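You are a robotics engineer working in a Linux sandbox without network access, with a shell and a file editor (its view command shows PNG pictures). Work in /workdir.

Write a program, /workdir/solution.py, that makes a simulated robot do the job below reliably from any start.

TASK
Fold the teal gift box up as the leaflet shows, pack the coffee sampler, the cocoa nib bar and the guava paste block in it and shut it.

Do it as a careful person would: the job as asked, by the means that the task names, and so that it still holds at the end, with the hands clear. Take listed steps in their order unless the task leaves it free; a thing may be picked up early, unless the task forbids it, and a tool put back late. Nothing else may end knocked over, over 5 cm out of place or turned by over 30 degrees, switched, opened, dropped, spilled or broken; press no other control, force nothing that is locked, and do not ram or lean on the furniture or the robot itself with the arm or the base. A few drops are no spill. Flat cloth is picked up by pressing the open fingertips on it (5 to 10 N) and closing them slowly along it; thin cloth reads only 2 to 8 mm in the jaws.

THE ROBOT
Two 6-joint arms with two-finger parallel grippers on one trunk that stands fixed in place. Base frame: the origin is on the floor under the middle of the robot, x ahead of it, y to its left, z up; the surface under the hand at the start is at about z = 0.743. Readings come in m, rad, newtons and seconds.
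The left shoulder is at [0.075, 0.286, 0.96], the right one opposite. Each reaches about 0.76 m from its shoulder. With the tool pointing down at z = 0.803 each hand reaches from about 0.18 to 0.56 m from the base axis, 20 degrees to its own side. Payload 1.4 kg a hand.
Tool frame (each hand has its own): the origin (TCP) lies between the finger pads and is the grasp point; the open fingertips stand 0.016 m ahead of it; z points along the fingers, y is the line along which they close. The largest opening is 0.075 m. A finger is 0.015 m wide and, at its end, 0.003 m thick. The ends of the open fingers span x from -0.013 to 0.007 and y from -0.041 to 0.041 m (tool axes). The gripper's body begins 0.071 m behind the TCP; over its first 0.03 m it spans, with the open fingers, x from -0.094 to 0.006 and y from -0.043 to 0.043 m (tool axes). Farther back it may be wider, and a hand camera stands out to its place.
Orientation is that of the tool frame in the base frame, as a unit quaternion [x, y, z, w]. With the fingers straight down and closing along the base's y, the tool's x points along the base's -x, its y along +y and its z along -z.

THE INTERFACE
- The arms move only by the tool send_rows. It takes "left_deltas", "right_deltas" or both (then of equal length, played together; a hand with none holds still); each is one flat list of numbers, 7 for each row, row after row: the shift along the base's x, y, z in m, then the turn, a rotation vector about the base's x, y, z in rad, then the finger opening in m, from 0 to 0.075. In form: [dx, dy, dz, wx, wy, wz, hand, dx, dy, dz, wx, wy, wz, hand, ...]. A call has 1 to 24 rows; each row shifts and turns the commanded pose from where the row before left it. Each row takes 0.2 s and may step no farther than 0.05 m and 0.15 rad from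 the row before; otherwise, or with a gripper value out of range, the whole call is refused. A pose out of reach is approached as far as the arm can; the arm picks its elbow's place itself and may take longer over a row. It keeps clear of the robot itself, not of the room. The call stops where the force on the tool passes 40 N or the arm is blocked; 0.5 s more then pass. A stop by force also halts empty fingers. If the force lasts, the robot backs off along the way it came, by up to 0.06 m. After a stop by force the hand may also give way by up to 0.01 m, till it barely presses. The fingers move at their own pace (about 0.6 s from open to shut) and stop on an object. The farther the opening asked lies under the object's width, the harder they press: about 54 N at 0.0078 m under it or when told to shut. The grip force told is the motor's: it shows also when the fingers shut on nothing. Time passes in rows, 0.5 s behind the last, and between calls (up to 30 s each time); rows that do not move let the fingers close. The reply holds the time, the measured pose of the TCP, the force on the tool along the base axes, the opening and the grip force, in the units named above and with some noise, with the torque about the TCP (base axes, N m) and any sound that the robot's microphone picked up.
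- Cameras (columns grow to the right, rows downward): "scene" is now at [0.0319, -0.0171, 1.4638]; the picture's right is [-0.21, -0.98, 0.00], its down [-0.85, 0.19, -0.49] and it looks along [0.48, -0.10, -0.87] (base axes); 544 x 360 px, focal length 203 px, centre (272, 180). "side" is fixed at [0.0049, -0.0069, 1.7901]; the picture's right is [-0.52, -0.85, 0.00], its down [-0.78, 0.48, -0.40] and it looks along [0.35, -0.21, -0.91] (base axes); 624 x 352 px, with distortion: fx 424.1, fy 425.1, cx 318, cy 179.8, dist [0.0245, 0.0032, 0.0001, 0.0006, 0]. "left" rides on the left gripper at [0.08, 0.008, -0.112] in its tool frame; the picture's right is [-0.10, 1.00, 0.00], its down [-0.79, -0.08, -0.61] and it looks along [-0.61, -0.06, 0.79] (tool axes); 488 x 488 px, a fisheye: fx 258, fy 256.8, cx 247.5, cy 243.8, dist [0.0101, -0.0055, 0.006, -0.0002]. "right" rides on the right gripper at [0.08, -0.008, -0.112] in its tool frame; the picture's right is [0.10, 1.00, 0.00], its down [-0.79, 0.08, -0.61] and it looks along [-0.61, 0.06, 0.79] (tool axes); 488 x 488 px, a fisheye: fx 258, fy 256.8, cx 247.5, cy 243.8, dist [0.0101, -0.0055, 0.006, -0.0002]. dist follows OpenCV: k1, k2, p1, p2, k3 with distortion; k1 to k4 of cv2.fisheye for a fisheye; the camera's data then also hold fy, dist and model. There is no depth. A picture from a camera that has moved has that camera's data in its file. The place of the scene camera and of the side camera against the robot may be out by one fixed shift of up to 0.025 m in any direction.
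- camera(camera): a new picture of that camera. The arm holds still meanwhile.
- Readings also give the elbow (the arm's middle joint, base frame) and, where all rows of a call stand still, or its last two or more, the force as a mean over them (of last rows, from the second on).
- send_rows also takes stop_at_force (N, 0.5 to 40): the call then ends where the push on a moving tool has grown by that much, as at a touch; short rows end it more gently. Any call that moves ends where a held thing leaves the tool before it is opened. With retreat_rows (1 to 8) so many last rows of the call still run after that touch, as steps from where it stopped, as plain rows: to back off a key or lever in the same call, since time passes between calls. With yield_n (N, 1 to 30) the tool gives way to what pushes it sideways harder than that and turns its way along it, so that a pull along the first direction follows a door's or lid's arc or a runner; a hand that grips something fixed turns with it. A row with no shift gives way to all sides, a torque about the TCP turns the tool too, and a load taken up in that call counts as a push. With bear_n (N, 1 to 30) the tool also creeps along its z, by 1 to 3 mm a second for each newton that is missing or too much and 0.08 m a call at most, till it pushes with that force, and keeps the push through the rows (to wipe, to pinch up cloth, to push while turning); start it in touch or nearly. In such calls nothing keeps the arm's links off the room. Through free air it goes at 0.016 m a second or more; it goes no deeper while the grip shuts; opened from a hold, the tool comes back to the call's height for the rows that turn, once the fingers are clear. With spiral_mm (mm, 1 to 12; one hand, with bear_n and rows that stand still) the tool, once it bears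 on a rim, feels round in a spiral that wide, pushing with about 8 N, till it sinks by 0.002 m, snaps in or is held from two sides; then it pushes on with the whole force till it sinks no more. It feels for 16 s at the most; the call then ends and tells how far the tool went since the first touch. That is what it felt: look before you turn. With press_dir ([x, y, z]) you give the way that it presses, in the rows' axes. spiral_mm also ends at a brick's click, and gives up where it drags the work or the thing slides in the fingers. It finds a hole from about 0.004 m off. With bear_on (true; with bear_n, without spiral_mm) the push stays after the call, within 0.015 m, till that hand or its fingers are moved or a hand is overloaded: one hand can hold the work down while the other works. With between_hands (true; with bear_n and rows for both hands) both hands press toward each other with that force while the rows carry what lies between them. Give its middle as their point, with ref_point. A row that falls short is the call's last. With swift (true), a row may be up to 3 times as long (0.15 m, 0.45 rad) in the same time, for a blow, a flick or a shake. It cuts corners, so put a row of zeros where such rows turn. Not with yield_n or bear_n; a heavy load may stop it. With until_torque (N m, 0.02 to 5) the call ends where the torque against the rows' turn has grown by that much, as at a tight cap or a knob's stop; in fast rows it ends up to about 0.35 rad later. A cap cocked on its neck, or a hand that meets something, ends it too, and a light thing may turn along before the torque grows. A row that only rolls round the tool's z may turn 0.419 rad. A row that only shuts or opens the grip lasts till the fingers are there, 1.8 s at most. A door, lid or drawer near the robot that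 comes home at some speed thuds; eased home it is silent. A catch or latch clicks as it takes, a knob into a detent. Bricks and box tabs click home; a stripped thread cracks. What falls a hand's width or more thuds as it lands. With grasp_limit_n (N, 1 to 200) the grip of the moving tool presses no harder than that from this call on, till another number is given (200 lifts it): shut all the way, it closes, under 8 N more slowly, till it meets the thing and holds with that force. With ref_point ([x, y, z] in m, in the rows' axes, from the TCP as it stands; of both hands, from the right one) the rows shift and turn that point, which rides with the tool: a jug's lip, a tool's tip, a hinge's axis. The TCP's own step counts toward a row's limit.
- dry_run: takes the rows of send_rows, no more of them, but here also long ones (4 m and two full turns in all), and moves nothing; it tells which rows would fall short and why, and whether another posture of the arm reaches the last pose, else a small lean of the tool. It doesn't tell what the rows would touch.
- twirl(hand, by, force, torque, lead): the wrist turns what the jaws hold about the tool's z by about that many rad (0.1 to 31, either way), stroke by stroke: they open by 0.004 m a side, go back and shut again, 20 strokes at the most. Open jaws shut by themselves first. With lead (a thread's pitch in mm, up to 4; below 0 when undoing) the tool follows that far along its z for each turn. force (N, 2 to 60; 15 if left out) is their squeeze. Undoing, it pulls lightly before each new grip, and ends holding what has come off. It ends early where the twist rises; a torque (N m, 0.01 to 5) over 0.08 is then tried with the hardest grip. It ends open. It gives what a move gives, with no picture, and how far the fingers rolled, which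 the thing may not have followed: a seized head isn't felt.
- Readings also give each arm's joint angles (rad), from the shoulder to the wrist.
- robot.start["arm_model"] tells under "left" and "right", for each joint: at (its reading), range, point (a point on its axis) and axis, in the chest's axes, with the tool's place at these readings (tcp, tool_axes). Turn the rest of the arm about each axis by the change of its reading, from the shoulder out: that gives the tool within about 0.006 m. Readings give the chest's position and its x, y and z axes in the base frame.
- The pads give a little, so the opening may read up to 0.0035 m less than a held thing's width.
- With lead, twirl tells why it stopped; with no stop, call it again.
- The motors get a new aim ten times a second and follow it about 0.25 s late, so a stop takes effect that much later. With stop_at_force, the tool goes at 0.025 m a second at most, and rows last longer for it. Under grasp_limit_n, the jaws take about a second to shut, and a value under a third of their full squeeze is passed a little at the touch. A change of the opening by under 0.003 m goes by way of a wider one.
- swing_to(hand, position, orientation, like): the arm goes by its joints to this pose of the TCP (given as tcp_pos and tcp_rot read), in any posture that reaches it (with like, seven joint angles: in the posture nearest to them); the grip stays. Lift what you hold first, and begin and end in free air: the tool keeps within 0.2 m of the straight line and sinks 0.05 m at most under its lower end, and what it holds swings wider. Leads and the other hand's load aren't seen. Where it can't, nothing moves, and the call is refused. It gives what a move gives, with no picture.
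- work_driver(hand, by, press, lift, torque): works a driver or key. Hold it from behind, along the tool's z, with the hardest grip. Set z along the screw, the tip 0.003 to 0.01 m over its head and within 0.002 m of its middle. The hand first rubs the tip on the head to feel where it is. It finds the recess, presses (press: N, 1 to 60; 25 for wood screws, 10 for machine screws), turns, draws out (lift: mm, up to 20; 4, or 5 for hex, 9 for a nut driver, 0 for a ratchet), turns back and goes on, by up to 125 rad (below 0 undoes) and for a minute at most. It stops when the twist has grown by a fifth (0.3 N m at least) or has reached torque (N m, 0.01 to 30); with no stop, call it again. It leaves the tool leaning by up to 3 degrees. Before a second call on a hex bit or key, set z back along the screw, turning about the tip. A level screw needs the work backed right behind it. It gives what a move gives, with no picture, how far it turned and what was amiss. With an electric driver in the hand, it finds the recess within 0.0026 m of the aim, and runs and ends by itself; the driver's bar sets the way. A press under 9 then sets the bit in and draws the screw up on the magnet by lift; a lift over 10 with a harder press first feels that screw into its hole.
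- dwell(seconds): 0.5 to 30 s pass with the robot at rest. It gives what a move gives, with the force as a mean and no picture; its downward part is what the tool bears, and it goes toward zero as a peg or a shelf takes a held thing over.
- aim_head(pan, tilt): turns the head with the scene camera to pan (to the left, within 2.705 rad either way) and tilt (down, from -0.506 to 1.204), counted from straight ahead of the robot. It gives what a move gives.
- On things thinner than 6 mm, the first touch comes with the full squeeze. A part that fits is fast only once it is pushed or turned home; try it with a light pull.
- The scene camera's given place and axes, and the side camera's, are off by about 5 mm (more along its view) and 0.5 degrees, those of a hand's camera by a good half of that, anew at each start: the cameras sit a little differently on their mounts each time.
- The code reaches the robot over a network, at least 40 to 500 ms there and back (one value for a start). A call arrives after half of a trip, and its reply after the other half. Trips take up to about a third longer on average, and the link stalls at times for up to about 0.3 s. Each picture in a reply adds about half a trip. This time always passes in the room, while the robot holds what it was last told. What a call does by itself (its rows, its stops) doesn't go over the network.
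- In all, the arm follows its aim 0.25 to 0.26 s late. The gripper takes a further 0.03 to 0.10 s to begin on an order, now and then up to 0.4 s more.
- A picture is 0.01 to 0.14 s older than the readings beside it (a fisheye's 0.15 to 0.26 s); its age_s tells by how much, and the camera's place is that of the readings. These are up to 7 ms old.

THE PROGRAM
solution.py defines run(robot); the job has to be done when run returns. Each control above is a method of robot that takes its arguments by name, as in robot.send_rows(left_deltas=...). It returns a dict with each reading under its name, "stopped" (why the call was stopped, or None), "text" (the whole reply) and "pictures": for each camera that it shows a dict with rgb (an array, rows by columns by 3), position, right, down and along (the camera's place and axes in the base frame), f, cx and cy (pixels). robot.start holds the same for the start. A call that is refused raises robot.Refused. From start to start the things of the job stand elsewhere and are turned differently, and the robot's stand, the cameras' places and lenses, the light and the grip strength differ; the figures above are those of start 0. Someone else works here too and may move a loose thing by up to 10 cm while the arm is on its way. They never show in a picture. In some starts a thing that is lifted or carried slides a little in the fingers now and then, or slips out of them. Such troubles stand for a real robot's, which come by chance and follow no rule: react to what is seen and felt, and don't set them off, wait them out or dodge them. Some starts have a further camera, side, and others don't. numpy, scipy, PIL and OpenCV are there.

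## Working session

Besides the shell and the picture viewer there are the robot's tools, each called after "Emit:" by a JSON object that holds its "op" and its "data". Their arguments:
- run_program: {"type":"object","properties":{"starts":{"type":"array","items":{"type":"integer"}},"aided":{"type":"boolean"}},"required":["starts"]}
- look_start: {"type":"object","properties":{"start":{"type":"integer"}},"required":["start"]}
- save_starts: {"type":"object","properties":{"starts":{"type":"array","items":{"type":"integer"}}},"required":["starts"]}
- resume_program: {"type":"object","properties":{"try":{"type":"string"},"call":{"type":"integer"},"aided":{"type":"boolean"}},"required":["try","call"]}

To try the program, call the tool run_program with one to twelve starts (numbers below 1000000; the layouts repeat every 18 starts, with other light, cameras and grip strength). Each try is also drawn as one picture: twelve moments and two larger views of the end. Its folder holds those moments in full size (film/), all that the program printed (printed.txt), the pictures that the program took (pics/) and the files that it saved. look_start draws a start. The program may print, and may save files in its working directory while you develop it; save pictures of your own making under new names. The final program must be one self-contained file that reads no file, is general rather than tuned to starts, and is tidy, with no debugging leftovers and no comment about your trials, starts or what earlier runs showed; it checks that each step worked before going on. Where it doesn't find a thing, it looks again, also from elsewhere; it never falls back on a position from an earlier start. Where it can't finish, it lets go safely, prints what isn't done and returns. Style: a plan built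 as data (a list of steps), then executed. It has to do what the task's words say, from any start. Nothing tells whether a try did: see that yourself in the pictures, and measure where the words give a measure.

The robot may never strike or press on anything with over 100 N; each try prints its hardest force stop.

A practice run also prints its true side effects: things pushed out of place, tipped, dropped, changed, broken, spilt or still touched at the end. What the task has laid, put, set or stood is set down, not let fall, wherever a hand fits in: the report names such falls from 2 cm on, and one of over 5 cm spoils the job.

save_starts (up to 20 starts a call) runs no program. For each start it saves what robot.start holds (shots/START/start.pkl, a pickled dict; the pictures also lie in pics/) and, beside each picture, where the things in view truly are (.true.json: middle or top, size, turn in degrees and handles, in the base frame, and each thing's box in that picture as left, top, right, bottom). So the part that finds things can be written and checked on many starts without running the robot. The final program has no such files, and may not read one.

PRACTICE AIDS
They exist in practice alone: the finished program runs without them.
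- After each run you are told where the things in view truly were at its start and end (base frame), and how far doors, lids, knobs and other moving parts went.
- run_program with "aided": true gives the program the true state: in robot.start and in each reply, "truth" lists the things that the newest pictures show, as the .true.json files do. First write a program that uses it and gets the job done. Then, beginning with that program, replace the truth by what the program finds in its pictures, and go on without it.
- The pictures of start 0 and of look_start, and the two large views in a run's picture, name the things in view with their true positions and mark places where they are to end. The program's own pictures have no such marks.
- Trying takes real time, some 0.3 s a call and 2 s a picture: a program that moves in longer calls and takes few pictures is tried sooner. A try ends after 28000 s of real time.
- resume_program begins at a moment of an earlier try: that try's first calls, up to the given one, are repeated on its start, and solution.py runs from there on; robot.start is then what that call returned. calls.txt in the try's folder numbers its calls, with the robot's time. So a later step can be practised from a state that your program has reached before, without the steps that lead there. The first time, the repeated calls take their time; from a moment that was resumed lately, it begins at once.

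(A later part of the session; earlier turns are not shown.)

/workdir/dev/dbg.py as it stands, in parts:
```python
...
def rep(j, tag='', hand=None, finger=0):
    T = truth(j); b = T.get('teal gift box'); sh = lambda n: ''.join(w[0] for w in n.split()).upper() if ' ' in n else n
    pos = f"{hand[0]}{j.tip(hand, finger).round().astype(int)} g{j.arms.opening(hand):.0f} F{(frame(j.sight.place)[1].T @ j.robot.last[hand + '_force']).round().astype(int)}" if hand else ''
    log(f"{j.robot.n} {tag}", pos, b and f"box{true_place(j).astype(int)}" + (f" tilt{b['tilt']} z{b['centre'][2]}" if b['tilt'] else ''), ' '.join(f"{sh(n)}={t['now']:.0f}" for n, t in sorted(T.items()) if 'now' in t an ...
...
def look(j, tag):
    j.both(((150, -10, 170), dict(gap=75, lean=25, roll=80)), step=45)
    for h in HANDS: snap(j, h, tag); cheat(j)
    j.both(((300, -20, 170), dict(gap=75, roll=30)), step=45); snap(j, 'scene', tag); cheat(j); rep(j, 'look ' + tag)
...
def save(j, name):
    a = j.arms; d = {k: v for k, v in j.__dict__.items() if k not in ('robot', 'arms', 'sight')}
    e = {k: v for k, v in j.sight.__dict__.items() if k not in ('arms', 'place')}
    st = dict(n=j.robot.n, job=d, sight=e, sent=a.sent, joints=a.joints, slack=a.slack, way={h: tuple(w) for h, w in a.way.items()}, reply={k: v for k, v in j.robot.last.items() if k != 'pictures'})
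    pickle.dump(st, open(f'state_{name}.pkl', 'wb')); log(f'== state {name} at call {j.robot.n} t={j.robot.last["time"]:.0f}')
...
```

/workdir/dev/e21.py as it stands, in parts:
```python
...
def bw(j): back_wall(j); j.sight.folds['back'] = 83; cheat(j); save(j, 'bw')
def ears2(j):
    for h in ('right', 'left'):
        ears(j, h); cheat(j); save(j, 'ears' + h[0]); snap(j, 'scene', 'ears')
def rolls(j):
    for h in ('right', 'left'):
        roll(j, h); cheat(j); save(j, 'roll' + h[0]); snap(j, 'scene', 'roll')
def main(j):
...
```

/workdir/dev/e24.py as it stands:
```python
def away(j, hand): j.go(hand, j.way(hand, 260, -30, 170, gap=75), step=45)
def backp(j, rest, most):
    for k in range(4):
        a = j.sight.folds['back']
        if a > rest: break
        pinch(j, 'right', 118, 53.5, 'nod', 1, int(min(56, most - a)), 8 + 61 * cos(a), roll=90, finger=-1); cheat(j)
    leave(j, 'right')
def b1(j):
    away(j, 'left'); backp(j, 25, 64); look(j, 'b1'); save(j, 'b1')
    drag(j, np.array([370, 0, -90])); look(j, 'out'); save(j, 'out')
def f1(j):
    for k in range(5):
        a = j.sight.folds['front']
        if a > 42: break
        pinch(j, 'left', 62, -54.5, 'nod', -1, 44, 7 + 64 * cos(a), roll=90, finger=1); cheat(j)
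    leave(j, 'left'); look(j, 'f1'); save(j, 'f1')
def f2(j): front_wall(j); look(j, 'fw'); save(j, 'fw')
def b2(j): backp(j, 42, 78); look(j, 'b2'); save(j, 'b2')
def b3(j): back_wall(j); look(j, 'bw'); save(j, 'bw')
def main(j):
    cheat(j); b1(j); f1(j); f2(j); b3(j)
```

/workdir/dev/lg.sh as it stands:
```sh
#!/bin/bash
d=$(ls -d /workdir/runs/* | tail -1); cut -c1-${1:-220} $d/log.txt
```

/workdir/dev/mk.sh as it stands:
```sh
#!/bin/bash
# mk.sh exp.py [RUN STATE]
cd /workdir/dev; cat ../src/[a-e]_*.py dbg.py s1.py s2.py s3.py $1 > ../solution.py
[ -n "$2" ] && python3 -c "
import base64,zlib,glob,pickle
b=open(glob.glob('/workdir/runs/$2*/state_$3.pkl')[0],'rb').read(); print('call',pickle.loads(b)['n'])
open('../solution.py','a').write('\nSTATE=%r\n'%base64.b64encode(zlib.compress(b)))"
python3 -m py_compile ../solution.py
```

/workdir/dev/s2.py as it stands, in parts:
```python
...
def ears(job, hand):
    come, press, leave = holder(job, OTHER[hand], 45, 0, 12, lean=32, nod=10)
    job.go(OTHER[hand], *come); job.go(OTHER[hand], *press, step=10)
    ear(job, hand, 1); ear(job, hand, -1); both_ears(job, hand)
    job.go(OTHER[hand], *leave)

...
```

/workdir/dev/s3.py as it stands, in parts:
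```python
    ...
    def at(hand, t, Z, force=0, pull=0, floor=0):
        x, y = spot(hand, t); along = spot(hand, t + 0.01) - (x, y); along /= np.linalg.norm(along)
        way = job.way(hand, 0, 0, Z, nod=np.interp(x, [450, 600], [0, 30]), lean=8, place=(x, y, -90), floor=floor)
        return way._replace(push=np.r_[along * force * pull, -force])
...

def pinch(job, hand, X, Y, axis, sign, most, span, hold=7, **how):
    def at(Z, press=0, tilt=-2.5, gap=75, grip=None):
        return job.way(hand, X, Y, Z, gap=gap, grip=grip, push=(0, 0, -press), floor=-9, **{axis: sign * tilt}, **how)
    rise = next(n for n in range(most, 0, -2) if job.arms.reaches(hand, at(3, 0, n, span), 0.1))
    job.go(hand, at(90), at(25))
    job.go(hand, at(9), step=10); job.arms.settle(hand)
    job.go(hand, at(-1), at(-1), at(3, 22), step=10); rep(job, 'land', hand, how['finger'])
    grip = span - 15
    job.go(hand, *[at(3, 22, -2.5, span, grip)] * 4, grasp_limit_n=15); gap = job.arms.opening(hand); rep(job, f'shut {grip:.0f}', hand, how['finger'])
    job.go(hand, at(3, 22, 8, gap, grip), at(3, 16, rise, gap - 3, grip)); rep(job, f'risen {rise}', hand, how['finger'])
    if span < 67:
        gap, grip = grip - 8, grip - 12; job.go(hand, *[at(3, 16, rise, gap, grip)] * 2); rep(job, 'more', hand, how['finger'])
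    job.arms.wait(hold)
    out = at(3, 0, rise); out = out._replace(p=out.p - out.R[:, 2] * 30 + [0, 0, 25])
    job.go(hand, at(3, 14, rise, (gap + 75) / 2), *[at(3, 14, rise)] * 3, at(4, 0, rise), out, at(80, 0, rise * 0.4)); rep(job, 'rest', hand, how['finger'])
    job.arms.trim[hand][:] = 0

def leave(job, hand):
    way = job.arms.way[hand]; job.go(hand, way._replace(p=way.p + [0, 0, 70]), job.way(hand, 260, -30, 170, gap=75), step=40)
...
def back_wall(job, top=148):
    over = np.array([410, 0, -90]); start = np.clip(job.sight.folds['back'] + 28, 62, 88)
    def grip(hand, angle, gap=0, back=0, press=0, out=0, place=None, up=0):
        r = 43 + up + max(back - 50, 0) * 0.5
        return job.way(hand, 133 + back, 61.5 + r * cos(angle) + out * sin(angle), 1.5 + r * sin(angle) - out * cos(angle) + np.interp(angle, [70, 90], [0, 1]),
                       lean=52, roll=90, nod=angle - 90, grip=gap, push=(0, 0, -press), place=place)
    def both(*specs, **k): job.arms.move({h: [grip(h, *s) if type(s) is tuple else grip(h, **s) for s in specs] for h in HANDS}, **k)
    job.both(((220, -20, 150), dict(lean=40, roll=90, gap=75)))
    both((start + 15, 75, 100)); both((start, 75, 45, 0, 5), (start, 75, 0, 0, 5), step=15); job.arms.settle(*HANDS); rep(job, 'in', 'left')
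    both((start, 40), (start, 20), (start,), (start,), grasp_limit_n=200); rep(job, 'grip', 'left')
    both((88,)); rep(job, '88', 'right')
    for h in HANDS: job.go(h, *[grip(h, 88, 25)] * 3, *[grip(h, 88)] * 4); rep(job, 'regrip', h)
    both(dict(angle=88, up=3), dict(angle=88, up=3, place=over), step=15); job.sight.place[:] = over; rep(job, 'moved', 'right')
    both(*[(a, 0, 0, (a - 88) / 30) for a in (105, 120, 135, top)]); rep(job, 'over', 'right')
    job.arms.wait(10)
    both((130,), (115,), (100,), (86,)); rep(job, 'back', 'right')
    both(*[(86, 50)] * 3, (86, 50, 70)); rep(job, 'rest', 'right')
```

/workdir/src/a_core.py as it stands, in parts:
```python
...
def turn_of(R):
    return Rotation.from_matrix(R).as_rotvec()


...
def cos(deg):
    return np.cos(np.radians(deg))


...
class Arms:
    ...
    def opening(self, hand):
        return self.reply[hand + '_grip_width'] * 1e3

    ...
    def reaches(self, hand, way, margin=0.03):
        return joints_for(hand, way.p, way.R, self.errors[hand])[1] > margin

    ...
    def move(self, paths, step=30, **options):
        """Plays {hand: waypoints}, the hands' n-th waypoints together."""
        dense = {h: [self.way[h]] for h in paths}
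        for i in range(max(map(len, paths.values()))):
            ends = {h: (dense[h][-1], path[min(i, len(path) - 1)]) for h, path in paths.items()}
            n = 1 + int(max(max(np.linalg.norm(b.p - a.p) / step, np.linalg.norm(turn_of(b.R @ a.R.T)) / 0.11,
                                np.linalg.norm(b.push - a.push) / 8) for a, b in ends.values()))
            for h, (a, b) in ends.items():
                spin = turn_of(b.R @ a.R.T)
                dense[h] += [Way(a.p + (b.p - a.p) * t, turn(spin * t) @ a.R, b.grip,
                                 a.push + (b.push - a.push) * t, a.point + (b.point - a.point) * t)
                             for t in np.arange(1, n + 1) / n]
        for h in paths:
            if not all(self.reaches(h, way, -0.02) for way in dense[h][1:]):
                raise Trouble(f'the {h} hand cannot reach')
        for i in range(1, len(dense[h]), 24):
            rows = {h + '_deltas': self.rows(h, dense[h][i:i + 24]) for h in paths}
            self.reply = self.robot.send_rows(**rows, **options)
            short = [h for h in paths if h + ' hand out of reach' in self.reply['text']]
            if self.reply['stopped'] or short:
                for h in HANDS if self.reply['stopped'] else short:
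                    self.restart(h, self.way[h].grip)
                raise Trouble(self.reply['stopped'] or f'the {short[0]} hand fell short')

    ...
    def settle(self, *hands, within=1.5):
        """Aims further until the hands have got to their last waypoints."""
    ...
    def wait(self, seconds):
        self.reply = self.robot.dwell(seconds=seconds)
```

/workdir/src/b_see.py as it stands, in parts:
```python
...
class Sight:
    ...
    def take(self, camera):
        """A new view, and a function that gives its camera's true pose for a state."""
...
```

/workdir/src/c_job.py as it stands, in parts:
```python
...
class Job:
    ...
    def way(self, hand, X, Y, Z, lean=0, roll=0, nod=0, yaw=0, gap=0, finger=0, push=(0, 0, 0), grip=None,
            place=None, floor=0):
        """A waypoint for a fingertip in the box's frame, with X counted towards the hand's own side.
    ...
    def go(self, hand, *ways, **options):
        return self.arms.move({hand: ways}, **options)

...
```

Emit:
{"op": "resume_program", "data": {"try": "036_start4", "call": 51, "aided": true}}

```text
start 4: the program ran to its end; ended at 247 s after 57 calls; force stops 0; side effects: giftbox is still touched; picture: runs/039_start4/film.png
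truly, at the start (base frame, m): teal gift box middle [0.388, -0.04, 0.744], turned -82.0 degrees; coffee sampler middle [0.506, 0.228, 0.753], turned -143.0 degrees; teal gift box inside top [0.392, -0.039, 0.746], turned -82.0 degrees; cocoa nib bar middle [0.626, 0.323, 0.751], turned -95.0 degrees; guava paste block middle [0.291, -0.434, 0.751], turned -54.0 degrees; teal gift box right front ear middle [0.313, -0.174, 0.744], turned to -0.0 degrees (shut 90.0, open 0.0); teal gift box front wall middle [0.295, -0.052, 0.744], turned to 0.0 degrees (shut 90.0, open 0.0); teal gift box right outer wall middle [0.406, -0.169, 0.744], turned to -0.0 degrees (shut 90.0, open 0.0); teal gift box right wall top middle [0.411, -0.205, 0.744], turned to 0.0 degrees (shut 90.0, open 0.0); teal gift box right inner wall middle [0.416, -0.24, 0.744], turned to 0.0 degrees (shut 90.0, open 0.0); teal gift box right back ear middle [0.497, -0.148, 0.744], turned to 0.0 degrees (shut 90.0, open 0.0); teal gift box left front ear middle [0.28, 0.069, 0.744], turned to -0.0 degrees (shut 90.0, open 0.0); teal gift box back wall middle [0.482, -0.026, 0.744], turned to -0.0 degrees (shut 90.0, open 0.0); teal gift box left outer wall middle [0.37, 0.09, 0.745], turned to 0.0 degrees (shut 90.0, open 0.0); teal gift box left wall top middle [0.365, 0.126, 0.745], turned to 0.0 degrees (shut 90.0, open 0.0); teal gift box left back ear middle [0.463, 0.095, 0.744], turned to 0.0 degrees (shut 90.0, open 0.0)
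truly, at the end (base frame, m): teal gift box middle [0.369, -0.005, 0.745], turned -87.0 degrees; coffee sampler middle [0.506, 0.228, 0.753], turned -143.0 degrees; teal gift box inside top [0.373, -0.004, 0.746], turned -87.0 degrees; cocoa nib bar middle [0.626, 0.323, 0.751], turned -95.0 degrees; guava paste block middle [0.291, -0.434, 0.751], turned -54.0 degrees; teal gift box left front ear middle [0.271, 0.113, 0.751], turned to 0.0 degrees (shut 90.0, open 0.0); teal gift box front wall middle [0.276, -0.009, 0.752], turned to 12.7 degrees (shut 90.0, open 0.0); teal gift box left outer wall middle [0.362, 0.126, 0.745], turned to 0.2 degrees (shut 90.0, open 0.0); teal gift box left wall top middle [0.361, 0.162, 0.745], turned to 0.4 degrees (shut 90.0, open 0.0); teal gift box left inner wall middle [0.359, 0.196, 0.755], turned to 17.0 degrees (shut 90.0, open 0.0); teal gift box left back ear middle [0.452, 0.122, 0.759], turned to 0.0 degrees (shut 90.0, open 0.0); teal gift box back wall middle [0.459, 0.0, 0.76], turned to 27.4 degrees (shut 90.0, open 0.0); teal gift box right front ear middle [0.283, -0.131, 0.752], turned to 1.0 degrees (shut 90.0, open 0.0); teal gift box right inner wall middle [0.379, -0.205, 0.754], turned to 16.0 degrees (shut 90.0, open 0.0); teal gift box right outer wall middle [0.375, -0.135, 0.745], turned to 0.1 degrees (shut 90.0, open 0.0); teal gift box right wall top middle [0.377, -0.171, 0.745], turned to 0.3 degrees (shut 90.0, open 0.0)
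truly, parts that move: teal gift box right front ear turns from 90 (shut) to 0 (open) degrees: -0 at the start, -0 to 1.2 on the way, 1 at the end; teal gift box front wall turns from 90 (shut) to 0 (open) degrees: 0 at the start, 0 to 12.7 on the way, 12.7 at the end; teal gift box right outer wall turns from 90 (shut) to 0 (open) degrees: -0 at the start, -0 to 0.6 on the way, 0.1 at the end; teal gift box right wall top turns from 90 (shut) to 0 (open) degrees: 0 at the start, 0 to 0.6 on the way, 0.3 at the end; teal gift box right inner wall turns from 90 (shut) to 0 (open) degrees: 0 at the start, 0 to 16.2 on the way, 16 at the end; teal gift box right back ear turns from 90 (shut) to 0 (open) degrees: 0 at the start, 0 to 18.1 on the way, 5.5 at the end; teal gift box left front ear turns from 90 (shut) to 0 (open) degrees: -0 at the start, -0 to -0 on the way, 0 at the end; teal gift box back wall turns from 90 (shut) to 0 (open) degrees: -0 at the start, -0 to 63.6 on the way, 27.4 at the end
```

```bash
cd /workdir/dev; ./lg.sh 150 | sed 's/ [LR]IW=1[5-8]//g' | grep -v ' land '
```

```text
56 shut 54 r[116  56   0] g67 F[ 1  1 20] box[323  -8 -88]
57 risen 56 r[116  56   3] g53 F[ 0  3 12] box[321  -8 -88] BW=6 lid=-2 RBE=3
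59 rest r[118  53  80] g75 F[ 5 -5  0] box[321  -8 -88] BW=6 lid=-2 RBE=3
66 shut 54 r[114  59   1] g64 F[-3  4 19] box[322  -8 -87] BW=6 lid=-2 RBE=3
67 risen 56 r[115  59   2] g57 F[ 1  4 14] box[321  -8 -87] BW=59 lid=-2 RBE=18
69 rest r[117  54  79] g75 F[ 4 -7  0] box[321  -8 -87] BW=22 RBE=5
75 shut 50 r[114  57   1] g64 F[-1  1 19] box[324  -8 -87] BW=18 RBE=5 RLW=-2
76 risen 41 r[114  60   3] g54 F[ 0  3 15] box[323  -8 -86] tilt1 z0.745 BW=62 RBE=7
77 more r[115  58   2] g55 F[ 2  4 16] box[322  -8 -86] BW=64 RBE=6
79 rest r[118  54  80] g75 F[ 3 -6  0] box[321  -8 -86] BW=27 RBE=6
85 look b1  box[321  -8 -86] RBE=6
== state b1 at call 85 t=198
91 slid r[102  47   2] g0 F[1 3 7] box[368  -4 -87] BW=28 RBE=6
98 look out  box[368  -4 -87] RBE=6
== state out at call 98 t=222
103 shut 56 l[ 62 -56   3] g71 F[-1 -3 22] box[367  -4 -87] BW=28
104 risen 38 l[ 61 -58   4] g55 F[-6 -6 17] box[369  -5 -87] BW=27 FW=13
EXC Trouble('the left hand cannot reach') ['main:791', 'f1:785', 'pinch:734', 'go:491', 'move:219']
105 exc l[  61 -101   38] g55 F[-3 -5 16] box[369  -5 -87] BW=27 FW=13
   other finger [ 60.8 -57.9   4.2]
106 exc r[268 -38 170] g75 F[ 0 -4 -1] box[369  -5 -87] BW=27 FW=13
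   other finger [332.7  -0.8 170.1]
end t= 243.8
```

```bash
cd /workdir/dev; python3 - <<'EOF'
s=open('s3.py').read()
a=s.index("    out = at(3, 0, rise)"); b=s.index("    job.arms.trim[hand][:] = 0\n\ndef leave")
s=s[:a]+'''    low = max(rise - 0.4 * (now + rise) - 4, 0); out = at(3, 0, low); out = out._replace(p=out.p - out.R[:, 2] * 30 + [0, 0, 25])
    job.go(hand, at(3, 14, (rise + low) / 2, gap, grip), *[at(3, 14, low, gap, grip)] * 3, at(3, 14, low, (gap + 75) / 2), *[at(3, 14, low)] * 2, at(4, 0, low), out, at(80, 0, low * 0.4)); rep(job, 'rest', hand, how['finger'])
'''+s[b:]
s=s.replace("def pinch(job, hand, X, Y, axis, sign, most, span, hold=7, **how):","def pinch(job, hand, X, Y, axis, sign, most, length, now, hold=9, **how):\n    span = 7 + length * cos(now)").replace("if span < 67:","if now > 22:")
open('s3.py','w').write(s)
s=open('e24.py').read()
s=s.replace("8 + 61 * cos(a)","62, a").replace("7 + 64 * cos(a)","64, a")
open('e24.py','w').write(s)
EOF
./mk.sh e24.py 036 dragged
```

```text
call 51
```

Emit:
{"op": "resume_program", "data": {"try": "036_start4", "call": 51, "aided": true}}

```text
start 4: the program ran to its end; ended at 270 s after 63 calls; force stops 1, the hardest at 40 N; side effects: giftbox is still touched; picture: runs/040_start4/film.png
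truly, at the start (base frame, m): teal gift box middle [0.388, -0.04, 0.744], turned -82.0 degrees; coffee sampler middle [0.506, 0.228, 0.753], turned -143.0 degrees; teal gift box inside top [0.392, -0.039, 0.746], turned -82.0 degrees; cocoa nib bar middle [0.626, 0.323, 0.751], turned -95.0 degrees; guava paste block middle [0.291, -0.434, 0.751], turned -54.0 degrees; teal gift box right front ear middle [0.313, -0.174, 0.744], turned to -0.0 degrees (shut 90.0, open 0.0); teal gift box front wall middle [0.295, -0.052, 0.744], turned to 0.0 degrees (shut 90.0, open 0.0); teal gift box right outer wall middle [0.406, -0.169, 0.744], turned to -0.0 degrees (shut 90.0, open 0.0); teal gift box right wall top middle [0.411, -0.205, 0.744], turned to 0.0 degrees (shut 90.0, open 0.0); teal gift box right inner wall middle [0.416, -0.24, 0.744], turned to 0.0 degrees (shut 90.0, open 0.0); teal gift box right back ear middle [0.497, -0.148, 0.744], turned to 0.0 degrees (shut 90.0, open 0.0); teal gift box left front ear middle [0.28, 0.069, 0.744], turned to -0.0 degrees (shut 90.0, open 0.0); teal gift box back wall middle [0.482, -0.026, 0.744], turned to -0.0 degrees (shut 90.0, open 0.0); teal gift box left outer wall middle [0.37, 0.09, 0.745], turned to 0.0 degrees (shut 90.0, open 0.0); teal gift box left wall top middle [0.365, 0.126, 0.745], turned to 0.0 degrees (shut 90.0, open 0.0); teal gift box left back ear middle [0.463, 0.095, 0.744], turned to 0.0 degrees (shut 90.0, open 0.0)
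truly, at the end (base frame, m): teal gift box middle [0.377, -0.002, 0.744], turned -88.0 degrees; coffee sampler middle [0.506, 0.228, 0.753], turned -143.0 degrees; teal gift box inside top [0.381, -0.002, 0.746], turned -88.0 degrees; cocoa nib bar middle [0.626, 0.323, 0.751], turned -95.0 degrees; guava paste block middle [0.291, -0.434, 0.751], turned -54.0 degrees; teal gift box left front ear middle [0.284, 0.117, 0.758], turned to 0.1 degrees (shut 90.0, open 0.0); teal gift box front wall middle [0.287, -0.005, 0.758], turned to 24.8 degrees (shut 90.0, open 0.0); teal gift box left outer wall middle [0.373, 0.129, 0.745], turned to 0.2 degrees (shut 90.0, open 0.0); teal gift box left wall top middle [0.372, 0.165, 0.745], turned to 0.3 degrees (shut 90.0, open 0.0); teal gift box left inner wall middle [0.371, 0.198, 0.754], turned to 16.9 degrees (shut 90.0, open 0.0); teal gift box left back ear middle [0.463, 0.123, 0.758], turned to 0.0 degrees (shut 90.0, open 0.0); teal gift box back wall middle [0.468, 0.001, 0.758], turned to 25.2 degrees (shut 90.0, open 0.0); teal gift box right front ear middle [0.291, -0.127, 0.758], turned to 0.7 degrees (shut 90.0, open 0.0); teal gift box right inner wall middle [0.384, -0.203, 0.754], turned to 15.9 degrees (shut 90.0, open 0.0); teal gift box right outer wall middle [0.381, -0.133, 0.745], turned to 0.1 degrees (shut 90.0, open 0.0); teal gift box right wall top middle [0.382, -0.169, 0.745], turned to 0.2 degrees (shut 90.0, open 0.0)
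truly, parts that move: teal gift box right front ear turns from 90 (shut) to 0 (open) degrees: -0 at the start, -0 to 0.9 on the way, 0.7 at the end; teal gift box front wall turns from 90 (shut) to 0 (open) degrees: 0 at the start, 0 to 55.5 on the way, 24.8 at the end; teal gift box right outer wall turns from 90 (shut) to 0 (open) degrees: -0 at the start, -0.1 to 0.4 on the way, 0.1 at the end; teal gift box right wall top turns from 90 (shut) to 0 (open) degrees: 0 at the start, 0 to 0.6 on the way, 0.2 at the end; teal gift box right inner wall turns from 90 (shut) to 0 (open) degrees: 0 at the start, 0 to 16.2 on the way, 15.9 at the end; teal gift box right back ear turns from 90 (shut) to 0 (open) degrees: 0 at the start, 0 to 19.1 on the way, 6.2 at the end; teal gift box left front ear turns from 90 (shut) to 0 (open) degrees: -0 at the start, -0 to 0.1 on the way, 0.1 at the end; teal gift box back wall turns from 90 (shut) to 0 (open) degrees: -0 at the start, -0 to 58.3 on the way, 25.2 at the end
```

```bash
cd /workdir/dev; ./lg.sh 150 | sed 's/ [LR]IW=1[5-8]//g' | grep -v ' land '
```

```text
56 shut 54 r[115  56   1] g67 F[-2  3 20] box[323  -8 -88]
57 risen 56 r[116  56   3] g57 F[ 0  1 15] box[322  -7 -88] BW=6 lid=-2 RBE=3
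59 rest r[118  53  80] g75 F[ 4 -7 -1] box[322  -7 -88] BW=6 lid=-2 RBE=3
65 shut 54 r[114  57   0] g66 F[ 0 -1 18] box[323  -8 -87] BW=7 lid=-2 RBE=3
66 risen 56 r[116  57   3] g57 F[ 0  5 14] box[321  -7 -87] BW=58 RBE=19
68 rest r[118  52  80] g75 F[ 3 -7  0] box[320  -8 -87] BW=27 RBE=6
74 look b1  box[320  -8 -87] RBE=6
== state b1 at call 74 t=175
80 slid r[102  50   2] g0 F[0 2 7] box[369  -3 -88] BW=25 RBE=6
87 look out  box[369  -3 -88] RBE=6
== state out at call 87 t=200
92 shut 56 l[ 61 -56   3] g71 F[-2 -3 24] box[369  -3 -88] BW=25
93 risen 36 l[ 60 -56   4] g58 F[-4 -6 16] box[370  -3 -88] BW=25 FW=9
95 rest l[ 60 -54  79] g75 F[ 5  6 -1] box[370  -3 -88] BW=25 FW=9
100 shut 55 l[ 61 -56   3] g72 F[-2 -1 23] box[369  -3 -88] BW=25 FW=9
101 risen 36 l[ 60 -58   5] g61 F[-2 -4 14] box[374  -4 -88] BW=25 FW=44
103 rest l[ 61 -55  79] g75 F[4 4 0] box[374  -4 -88] BW=25 FW=19
110 shut 52 l[ 62 -56   3] g67 F[ 1 -3 21] box[374  -4 -88] BW=25 FW=20
  !111 t=267 stopped in row 7 (left hand): the force on the tool passed its limit at 40 N (the readings are from after the 
EXC Trouble('stopped in row 7 (left hand): the force on the tool passed its limit at 40 N (the readings are from after the stop); the commanded pose i
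111 exc l[  65 -111   43] g58 F[4 5 1] box[374  -2 -88] tilt1 z0.746 BW=25 FW=56
   other finger [ 65.5 -63.7   9.9]
112 exc r[267 -41 170] g75 F[-1  0  0] box[377  -2 -88] BW=25 FW=25
   other finger [331.7  -3.7 170.2]
end t= 266.9
```

```bash
cd /workdir/dev; python3 - <<'EOF'
s=open('../src/a_core.py').read()
s=s.replace("np.linalg.norm(turn_of(b.R @ a.R.T)) / 0.11,","np.linalg.norm(turn_of(b.R @ a.R.T)) / min(0.11, step / 150),")
open('../src/a_core.py','w').write(s)
s=open('s3.py').read()
a=s.index("def pinch("); b=s.index("def leave")
s=s[:a]+'''def pinch(job, hand, X, Y, axis, sign, most, length, now, hold=9, **how):
    span, press = 7 + length * cos(now), np.interp(now, [4, 18], [20, 12])
    def at(Z, press=0, tilt=-2.5, gap=75, grip=None):
        return job.way(hand, X, Y, Z, gap=gap, grip=grip, push=(0, 0, -press), floor=-9, **{axis: sign * tilt}, **how)
    rise = next(n for n in range(most, 0, -2) if job.arms.reaches(hand, at(3, 0, n, span), 0.1))
    job.go(hand, at(90), at(25))
    job.go(hand, at(9), step=10); job.arms.settle(hand)
    job.go(hand, at(-1), at(-1), at(3, press), step=10); rep(job, 'land', hand, how['finger'])
    grip = span - 15
    job.go(hand, *[at(3, press, -2.5, span, grip)] * 4, grasp_limit_n=15); gap = job.arms.opening(hand); rep(job, f'shut {grip:.0f}', hand, how['finger'])
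    job.go(hand, at(3, press, 8, gap, grip), at(3, 10, rise, gap - 3, grip), step=10); rep(job, f'risen {rise}', hand, how['finger'])
    if now > 22 and sign < 0:
        gap, grip = grip - 8, grip - 12; job.go(hand, *[at(3, 10, rise, gap, grip)] * 2); rep(job, 'more', hand, how['finger'])
    job.arms.wait(hold); rep(job, 'held', hand, how['finger'])
    low = max(rise - 0.4 * (now + rise) - 2, 0); out = at(3, 0, low); out = out._replace(p=out.p - out.R[:, 2] * 30 + [0, 0, 25])
    job.go(hand, at(3, 10, low, gap, grip), step=10)
    job.go(hand, at(3, 10, low, (gap + 75) / 2), *[at(3, 10, low)] * 2, at(4, 0, low), out, at(80, 0, low * 0.4)); rep(job, 'rest', hand, how['finger'])
    job.arms.trim[hand][:] = 0

'''+s[b:]
open('s3.py','w').write(s)
s=open('e24.py').read()
s=s.replace("backp(j, 25, 64)","backp(j, 30, 78)")
open('e24.py','w').write(s)
EOF
./mk.sh e24.py 036 dragged
```

```text
call 51
```

Emit:
{"op": "resume_program", "data": {"try": "036_start4", "call": 51, "aided": true}}

```text
start 4: the program ran to its end; ended at 497 s after 140 calls; force stops 0; side effects: none; picture: runs/041_start4/film.png
truly, at the start (base frame, m): teal gift box middle [0.388, -0.04, 0.744], turned -82.0 degrees; coffee sampler middle [0.506, 0.228, 0.753], turned -143.0 degrees; teal gift box inside top [0.392, -0.039, 0.746], turned -82.0 degrees; cocoa nib bar middle [0.626, 0.323, 0.751], turned -95.0 degrees; guava paste block middle [0.291, -0.434, 0.751], turned -54.0 degrees; teal gift box right front ear middle [0.313, -0.174, 0.744], turned to -0.0 degrees (shut 90.0, open 0.0); teal gift box front wall middle [0.295, -0.052, 0.744], turned to 0.0 degrees (shut 90.0, open 0.0); teal gift box right outer wall middle [0.406, -0.169, 0.744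], turned to -0.0 degrees (shut 90.0, open 0.0); teal gift box right wall top middle [0.411, -0.205, 0.744], turned to 0.0 degrees (shut 90.0, open 0.0); teal gift box right inner wall middle [0.416, -0.24, 0.744], turned to 0.0 degrees (shut 90.0, open 0.0); teal gift box right back ear middle [0.497, -0.148, 0.744], turned to 0.0 degrees (shut 90.0, open 0.0); teal gift box left front ear middle [0.28, 0.069, 0.744], turned to -0.0 degrees (shut 90.0, open 0.0); teal gift box back wall middle [0.482, -0.026, 0.744], turned to -0.0 degrees (shut 90.0, open 0.0); teal gift box left outer wall middle [0.37, 0.09, 0.745], turned to 0.0 degrees (shut 90.0, open 0.0); teal gift box left wall top middle [0.365, 0.126, 0.745], turned to 0.0 degrees (shut 90.0, open 0.0); teal gift box left back ear middle [0.463, 0.095, 0.744], turned to 0.0 degrees (shut 90.0, open 0.0)
truly, at the end (base frame, m): teal gift box middle [0.315, -0.007, 0.778], turned -92.0 degrees; coffee sampler middle [0.506, 0.228, 0.753], turned -143.0 degrees; teal gift box inside top [0.319, -0.007, 0.777], turned -92.0 degrees; cocoa nib bar middle [0.626, 0.323, 0.751], turned -95.0 degrees; guava paste block middle [0.291, -0.434, 0.751], turned -54.0 degrees; teal gift box left inner wall middle [0.325, 0.194, 0.784], turned to 13.6 degrees (shut 90.0, open 0.0); teal gift box right inner wall middle [0.312, -0.208, 0.784], turned to 14.1 degrees (shut 90.0, open 0.0); teal gift box left front ear middle [0.28, 0.116, 0.84], turned to -5.1 degrees (shut 90.0, open 0.0); teal gift box left wall top middle [0.32, 0.16, 0.778], turned to -1.5 degrees (shut 90.0, open 0.0); teal gift box right front ear middle [0.271, -0.128, 0.84], turned to -5.1 degrees (shut 90.0, open 0.0); teal gift box right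 wall top middle [0.309, -0.174, 0.778], turned to -1.2 degrees (shut 90.0, open 0.0); teal gift box left outer wall middle [0.319, 0.124, 0.778], turned to -0.4 degrees (shut 90.0, open 0.0); teal gift box right outer wall middle [0.31, -0.138, 0.778], turned to 0.3 degrees (shut 90.0, open 0.0); teal gift box left back ear middle [0.402, 0.112, 0.745], turned to -0.3 degrees (shut 90.0, open 0.0); teal gift box right back ear middle [0.393, -0.132, 0.747], turned to 3.8 degrees (shut 90.0, open 0.0); teal gift box front wall middle [0.278, -0.006, 0.84], turned to 85.0 degrees (shut 90.0, open 0.0)
truly, parts that move: teal gift box right front ear turns from 90 (shut) to 0 (open) degrees: -0 at the start, -16.6 to 0.5 on the way, -5.1 at the end; teal gift box front wall turns from 90 (shut) to 0 (open) degrees: 0 at the start, 0 to 143.8 on the way, 85 at the end; teal gift box right outer wall turns from 90 (shut) to 0 (open) degrees: -0 at the start, -1.5 to 1.6 on the way, 0.3 at the end; teal gift box right wall top turns from 90 (shut) to 0 (open) degrees: 0 at the start, -1.2 to 1.2 on the way, -1.2 at the end; teal gift box right inner wall turns from 90 (shut) to 0 (open) degrees: 0 at the start, 0 to 16.2 on the way, 14.1 at the end; teal gift box right back ear turns from 90 (shut) to 0 (open) degrees: 0 at the start, 0 to 18.9 on the way, 3.8 at the end; teal gift box left front ear turns from 90 (shut) to 0 (open) degrees: -0 at the start, -16.6 to 0.3 on the way, -5.1 at the end; teal gift box back wall turns from 90 (shut) to 0 (open) degrees: -0 at the start, -0 to 73.3 on the way, 32.7 at the end
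```

```bash
cd /workdir/dev; ./lg.sh 150 | sed 's/ [LR]IW=1[5-8]//g' | grep -v ' land '
```

```text
56 shut 54 r[116  57   1] g65 F[ 1  1 18] box[323  -8 -88]
57 risen 56 r[115  57   5] g53 F[-1  3 11] box[323  -8 -88]
58 held r[115  57   5] g53 F[ 0  3 10] box[323  -8 -88]
60 rest r[118  53  81] g75 F[ 3 -8  0] box[322  -8 -88]
67 shut 54 r[114  57   1] g66 F[ 0  1 18] box[323  -8 -88] BW=2
68 risen 56 r[114  58   5] g53 F[-1  4  7] box[319  -7 -88] BW=4 RBE=6
69 held r[114  57   5] g53 F[-1  3  8] box[319  -7 -88] BW=4 RBE=6
71 rest r[119  53  81] g75 F[ 3 -6  0] box[319  -7 -88] BW=4 RBE=6
78 shut 54 r[114  59   1] g63 F[-2  4 17] box[320  -7 -88] BW=4 RBE=6
79 risen 56 r[114  58   5] g57 F[-1  4 11] box[317  -7 -88] BW=56 RBE=19
80 held r[113  58   5] g57 F[ 0  4 10] box[317  -7 -88] BW=56 RBE=19
82 rest r[119  54  81] g75 F[ 3 -6 -1] box[315  -8 -87] BW=25 RBE=7
88 shut 48 r[115  63   2] g55 F[ 2 -2  9] box[315  -8 -87] tilt1 z0.745 BW=20 RBE=6
89 risen 52 r[114  60   5] g54 F[ 0  4 12] box[314  -8 -87] BW=73 RBE=6
90 held r[114  59   5] g54 F[ 1  4 12] box[314  -8 -87] BW=73 RBE=6
92 rest r[117  54  81] g75 F[ 3 -6  0] box[314  -8 -87] BW=33 lid=-2 RBE=6
98 look b1  box[314  -8 -87] RBE=6
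== state b1 at call 98 t=242
104 slid r[97 57  2] g0 F[0 2 6] box[373  -2 -88] BW=33 RBE=6
111 look out  box[373  -2 -88] RBE=6
== state out at call 111 t=268
116 shut 56 l[ 61 -55   3] g72 F[ 0 -3 21] box[373  -2 -88] BW=33
117 risen 36 l[ 60 -56   5] g56 F[-4 -8 11] box[374  -2 -88] BW=32 FW=8
118 held l[ 60 -56   5] g56 F[-2 -3 11] box[374  -2 -88] BW=32 FW=8
120 rest l[ 61 -55  78] g75 F[4 6 0] box[374  -2 -88] BW=32 FW=8
125 shut 55 l[ 63 -57   4] g69 F[-1 -3 18] box[374  -2 -88] BW=32 FW=8
126 risen 36 l[ 63 -61   5] g60 F[ -6 -10  12] box[376  -3 -88] BW=32 FW=44
127 held l[ 63 -60   6] g60 F[-2 -5 11] box[377  -3 -88] BW=32 FW=44
129 rest l[ 61 -55  78] g75 F[ 4  3 -1] box[377  -3 -88] BW=32 FW=22
134 shut 51 l[ 61 -57   4] g59 F[ 3 -1 13] box[376  -3 -88] BW=32 FW=32
135 risen 36 l[ 62 -60   5] g53 F[-2 -4 10] box[377  -3 -88] BW=32 FW=69
136 more l[ 62 -59   7] g52 F[-3 -7 12] box[379  -3 -88] BW=32 FW=70
137 held l[ 62 -59   7] g51 F[ 0 -1 14] box[379  -3 -88] BW=32 FW=70
139 rest l[ 61 -54  78] g75 F[ 6  6 -1] box[379  -3 -88] BW=32 FW=39
144 shut 42 l[ 61 -57   4] g43 F[ 4  1 13] box[377  -4 -88] BW=32 FW=51
145 risen 34 l[ 61 -56   5] g43 F[ -5 -10  12] box[378  -4 -88] BW=32 FW=87
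146 more l[ 61 -58   5] g32 F[ 4  1 10] box[380  -4 -88] BW=32 FW=94
147 held l[ 61 -58   5] g29 F[ 1 -3 11] box[380  -4 -88] BW=33 FW=96
149 rest l[ 61 -53  80] g75 F[ 3  4 -2] box[382  -3 -88] BW=32 FW=56
155 look f1  box[382  -3 -88] RBE=6
== state f1 at call 155 t=398
157 in l[ 55 -76  43] g75 F[ 0  0 -4] box[382  -3 -88] BW=32 FW=56
158 grip l[ 46 -54  49] g3 F[ 0 -4  5] box[394 -12 -89] BW=33 FW=83
162 90 l[ 54 -61  49] g3 F[-3 -2 10] box[334  -4 -91] BW=33 FW=86
163 down l[ 41 -54  49] g3 F[-3 -2 16] box[342 -17 -91] BW=33 FW=85
164 over l[ 46 -11  32] g3 F[-1 -8 15] box[344 -15 -93] BW=25 FW=141 LFE=-6 LLW=-2 RFE=-6
166 back l[ 46 -61  54] g2 F[ 1  5 -2] box[331 -10 -92] tilt2 z0.747 BW=28 FW=87 LFE=-5 RFE=-5 ROW=2
167 rest l[ 69 -64 111] g44 F[ 2 -1 -4] box[331 -10 -92] BW=28 FW=86 LFE=-5 RBE=6 RFE=-5
172 look fw  box[331 -10 -92] LFE=-5 RBE=6 RFE=-5
== state fw at call 172 t=443
177 in l[132  85  37] g75 F[-1  6 -3] box[331 -10 -92] BW=28 RBE=6
178 grip l[132  81  39] g0 F[-1  5 -2] box[300  -4 -95] BW=32 RBE=4
179 88 r[133  64  47] g0 F[ 1  5 -2] box[300  -4 -94] BW=32 RBE=4
180 regrip l[131  63  47] g0 F[-2  2 -2] box[300  -4 -94] BW=32 RBE=4
181 regrip r[132  64  47] g0 F[ 1  4 -2] box[300  -4 -94] BW=32 RBE=4
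182 moved r[133  64  51] g0 F[-1 -8  1] box[315  -7 -92] tilt32 z0.778 RBE=4
183 over r[136  17  12] g0 F[0 2 2] box[312  -7 -92] tilt27 z0.774 BW=32 LIW=8 LOW=-2 LWT=-5 RBE=4 RIW=14
185 back r[132  65  47] g0 F[-2 -9  2] box[315  -7 -92] tilt33 z0.778 BW=33 LIW=14 RBE=4
186 rest r[201  66  57] g50 F[-2 -6  0] box[315  -7 -92] tilt33 z0.778 LIW=14 RBE=4 RIW=14
191 look bw  box[315  -7 -92] tilt33 z0.778 FW=85 LFE=-5 LIW=14 RBE=4 RFE=-5 RIW=14
== state bw at call 191 t=496
end t= 495.5
```

```bash
cd /workdir/dev; python3 - <<'EOF'
s=open('s3.py').read()
s=s.replace("now, hold=9, **how):","now, hold=9, meanwhile=None, low=-3.2, **how):").replace("def at(Z, press=0, tilt=-2.5, gap=75, grip=None):","def at(Z, press=0, tilt=low, gap=75, grip=None):").replace("at(3, press, -2.5, span, grip)","at(3, press, low, span, grip)")
s=s.replace("at(3, 10, rise, gap - 3, grip), step=10)","at(3, 10, rise, gap - 3, grip), step=10 if now > 8 else 30)")
s=s.replace("""    job.arms.wait(hold); rep(job, 'held', hand, how['finger'])
    low = max(rise - 0.4 * (now + rise) - 2, 0); out""","""    if meanwhile: meanwhile(now + rise - 8)
    else: job.arms.wait(hold)
    low = rise if meanwhile else max(rise - 0.4 * (now + rise) - 2, 0); out""")
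s=s.replace("*[at(3, 10, low)] * 2, at(4, 0, low), out","*[at(3, 10, low)] * 2, at(4, 0, low), out")
a=s.index("    job.both(((220, -20, 150)"); b=s.index("    both(dict(angle=88, up=3)")
s=s[:a]+'''    def take(angle):
        job.go('left', grip('left', angle, 75, 45), grip('left', angle, 75), step=15); rep(job, 'in', 'left')
        job.go('left', *[grip('left', angle)] * 2, grasp_limit_n=200); rep(job, 'grip', 'left')
    job.go('left', job.way('left', 220, -20, 150, lean=40, roll=90, gap=75), grip('left', 80, 75, 100))
    pinch(job, 'right', 118, 53.5, 'nod', 1, 52, 62, job.sight.folds['back'], meanwhile=take, roll=90, finger=-1); rep(job, 'let go', 'left')
    job.arms.move({'left': [grip('left', 88)], 'right': [job.way('right', 220, 20, 130, lean=30, roll=90, gap=75), grip('right', 88, 75, 100)]}); rep(job, '88', 'left')
    job.go('right', grip('right', 88, 75), step=15)
    job.go('right', *[grip('right', 88)] * 2, grasp_limit_n=200); rep(job, 'both', 'right')
    job.go('left', *[grip('left', 88, 25)] * 3, *[grip('left', 88)] * 4); rep(job, 'regrip', 'left')
'''+s[b:]
open('s3.py','w').write(s)
s=open('e24.py').read()
s=s[:s.index('def main')]+'''def ears2(j):
    for h in ('right', 'left'):
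        ears(j, h); look(j, 'ears' + h[0]); save(j, 'ears' + h[0])
def main(j):
    b3(j); ears2(j)
'''
open('e24.py','w').write(s)
EOF
./mk.sh e24.py 041 fw
```

```text
call 172
```

Emit:
{"op": "resume_program", "data": {"try": "041_start4", "call": 172, "aided": true}}

```text
start 4: the program ran to its end; ended at 530 s after 33 calls; force stops 1, the hardest at 40 N; side effects: none; picture: runs/042_start4/film.png
truly, at the start (base frame, m): teal gift box middle [0.388, -0.04, 0.744], turned -82.0 degrees; coffee sampler middle [0.506, 0.228, 0.753], turned -143.0 degrees; teal gift box inside top [0.392, -0.039, 0.746], turned -82.0 degrees; cocoa nib bar middle [0.626, 0.323, 0.751], turned -95.0 degrees; guava paste block middle [0.291, -0.434, 0.751], turned -54.0 degrees; teal gift box right front ear middle [0.313, -0.174, 0.744], turned to -0.0 degrees (shut 90.0, open 0.0); teal gift box front wall middle [0.295, -0.052, 0.744], turned to 0.0 degrees (shut 90.0, open 0.0); teal gift box right outer wall middle [0.406, -0.169, 0.744], turned to -0.0 degrees (shut 90.0, open 0.0); teal gift box right wall top middle [0.411, -0.205, 0.744], turned to 0.0 degrees (shut 90.0, open 0.0); teal gift box right inner wall middle [0.416, -0.24, 0.744], turned to 0.0 degrees (shut 90.0, open 0.0); teal gift box right back ear middle [0.497, -0.148, 0.744], turned to 0.0 degrees (shut 90.0, open 0.0); teal gift box left front ear middle [0.28, 0.069, 0.744], turned to -0.0 degrees (shut 90.0, open 0.0); teal gift box back wall middle [0.482, -0.026, 0.744], turned to -0.0 degrees (shut 90.0, open 0.0); teal gift box left outer wall middle [0.37, 0.09, 0.745], turned to 0.0 degrees (shut 90.0, open 0.0); teal gift box left wall top middle [0.365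, 0.126, 0.745], turned to 0.0 degrees (shut 90.0, open 0.0); teal gift box left back ear middle [0.463, 0.095, 0.744], turned to 0.0 degrees (shut 90.0, open 0.0)
truly, at the end (base frame, m): teal gift box middle [0.413, -0.003, 0.744], turned -90.0 degrees; coffee sampler middle [0.506, 0.228, 0.753], turned -143.0 degrees; teal gift box inside top [0.417, -0.003, 0.746], turned -90.0 degrees; cocoa nib bar middle [0.626, 0.323, 0.751], turned -95.0 degrees; guava paste block middle [0.291, -0.434, 0.751], turned -54.0 degrees; teal gift box right back ear middle [0.481, -0.125, 0.775], turned to 0.7 degrees (shut 90.0, open 0.0); teal gift box left outer wall middle [0.413, 0.128, 0.745], turned to 0.4 degrees (shut 90.0, open 0.0); teal gift box front wall middle [0.349, -0.003, 0.777], turned to 84.4 degrees (shut 90.0, open 0.0); teal gift box back wall middle [0.481, -0.003, 0.777], turned to 79.4 degrees (shut 90.0, open 0.0); teal gift box right wall top middle [0.414, -0.17, 0.745], turned to 0.9 degrees (shut 90.0, open 0.0); teal gift box left back ear middle [0.48, 0.12, 0.775], turned to 0.0 degrees (shut 90.0, open 0.0); teal gift box left front ear middle [0.346, 0.119, 0.775], turned to -5.0 degrees (shut 90.0, open 0.0); teal gift box right outer wall middle [0.414, -0.134, 0.745], turned to 0.1 degrees (shut 90.0, open 0.0); teal gift box right inner wall middle [0.415, -0.204, 0.754], turned to 15.9 degrees (shut 90.0, open 0.0); teal gift box left wall top middle [0.413, 0.164, 0.745], turned to 0.3 degrees (shut 90.0, open 0.0); teal gift box right lid wing middle [0.502, -0.113, 0.867], turned to -10.0 degrees (shut 90.0, open 0.0)
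truly, parts that move: teal gift box right front ear turns from 90 (shut) to 0 (open) degrees: -0 at the start, -16.6 to 0.5 on the way, -5.1 at the end; teal gift box front wall turns from 90 (shut) to 0 (open) degrees: 0 at the start, 0 to 143.8 on the way, 84.4 at the end; teal gift box right outer wall turns from 90 (shut) to 0 (open) degrees: -0 at the start, -1.6 to 1.6 on the way, 0.1 at the end; teal gift box right wall top turns from 90 (shut) to 0 (open) degrees: 0 at the start, 0 to 1.2 on the way, 0.9 at the end; teal gift box right inner wall turns from 90 (shut) to 0 (open) degrees: 0 at the start, 0 to 16.2 on the way, 15.9 at the end; teal gift box right back ear turns from 90 (shut) to 0 (open) degrees: 0 at the start, -3.7 to 18.9 on the way, 0.7 at the end; teal gift box left front ear turns from 90 (shut) to 0 (open) degrees: -0 at the start, -16.6 to 0.3 on the way, -5 at the end; teal gift box back wall turns from 90 (shut) to 0 (open) degrees: -0 at the start, -0 to 84.4 on the way, 79.4 at the end
```

```bash
cd /workdir/dev; ./lg.sh 150 | sed 's/ [LR]IW=1[5-8]//g' | grep -v ' land '
```

```text
180 shut 44 r[116  61   2] g57 F[-2  5  8] box[331 -11 -91] tilt1 z0.746 BW=22 RBE=6 RFE=-5 RLW=-2
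181 risen 52 r[114  59   5] g54 F[ 1  5 10] box[329 -11 -91] BW=75 RBE=5 RFE=-5 RLW=-2
182 in l[133  69  40] g75 F[-2  6 -2] box[329 -11 -91] BW=75 RBE=5 RLW=-2
183 grip l[133  65  41] g2 F[-1  3  0] box[329 -11 -91] BW=75 LBE=-2 RBE=5 RLW=-2 ROW=-2
185 rest r[120  50  79] g75 F[ 7 -7  0] box[338 -19 -85] tilt1 z0.746 LBE=-7 lid=-2 RBE=5 RLW=-15
185 let go l[131  64  43] g2 F[-2  3 -1] box[338 -19 -85] tilt1 z0.746 LBE=-7 lid=-2 RBE=5 RLW=-15
186 88 l[131  59  46] g2 F[-2  3 -1] box[339 -19 -85] tilt2 z0.747 BW=84 LBE=-7 LFE=-5 RBE=5
188 both r[135  63  44] g2 F[3 0 1] box[330 -10 -91] tilt1 z0.746 LLW=-3 RBE=2 RFE=-5 RLW=-9
189 regrip l[133  61  44] g2 F[-2  1  0] box[331  -9 -91] tilt1 z0.746 LLW=-2 RBE=2 RFE=-5 RLW=-8
190 moved r[136  62  49] g2 F[ 1 -8  1] box[407  -5 -88] tilt3 z0.749 LLW=-2 RBE=3 RFE=-5 RLW=-7
191 over r[134  26  35] g3 F[ 8  1 11] box[404  -1 -90] tilt3 z0.747 LBE=-3 LFE=-5 RBE=-3 RLW=-8
193 back r[134  65  46] g2 F[-1 -9  1] box[411   0 -90] tilt1 z0.747 LFE=-5 LLW=-2 RLW=-10
194 rest r[201  65  57] g50 F[-2 -6  0] box[411   0 -90] LFE=-5 RLW=-10
199 look bw  box[411   0 -90] LFE=-5 RFE=-5 RLW=-10
== state bw at call 199 t=516
  !202 t=527 stopped in row 15 (right hand): the force on the tool passed its limit at 40 N (the readings are from after th
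EXC Trouble('stopped in row 15 (right hand): the force on the tool passed its limit at 40 N (the readings are from after the stop); the commanded pose
202 exc l[43  4 10] g0 F[0 0 0] box[413  -3 -90] BW=79 FW=84 LFE=-5 RLW=-10
   other finger [42.9  4.2 10.5]
203 exc r[148  96   6] g0 F[0 3 0] box[413  -3 -90] BW=79 FW=84 LFE=-5 RLW=-10
   other finger [148.1  96.3   6.4]
end t= 527.4
```

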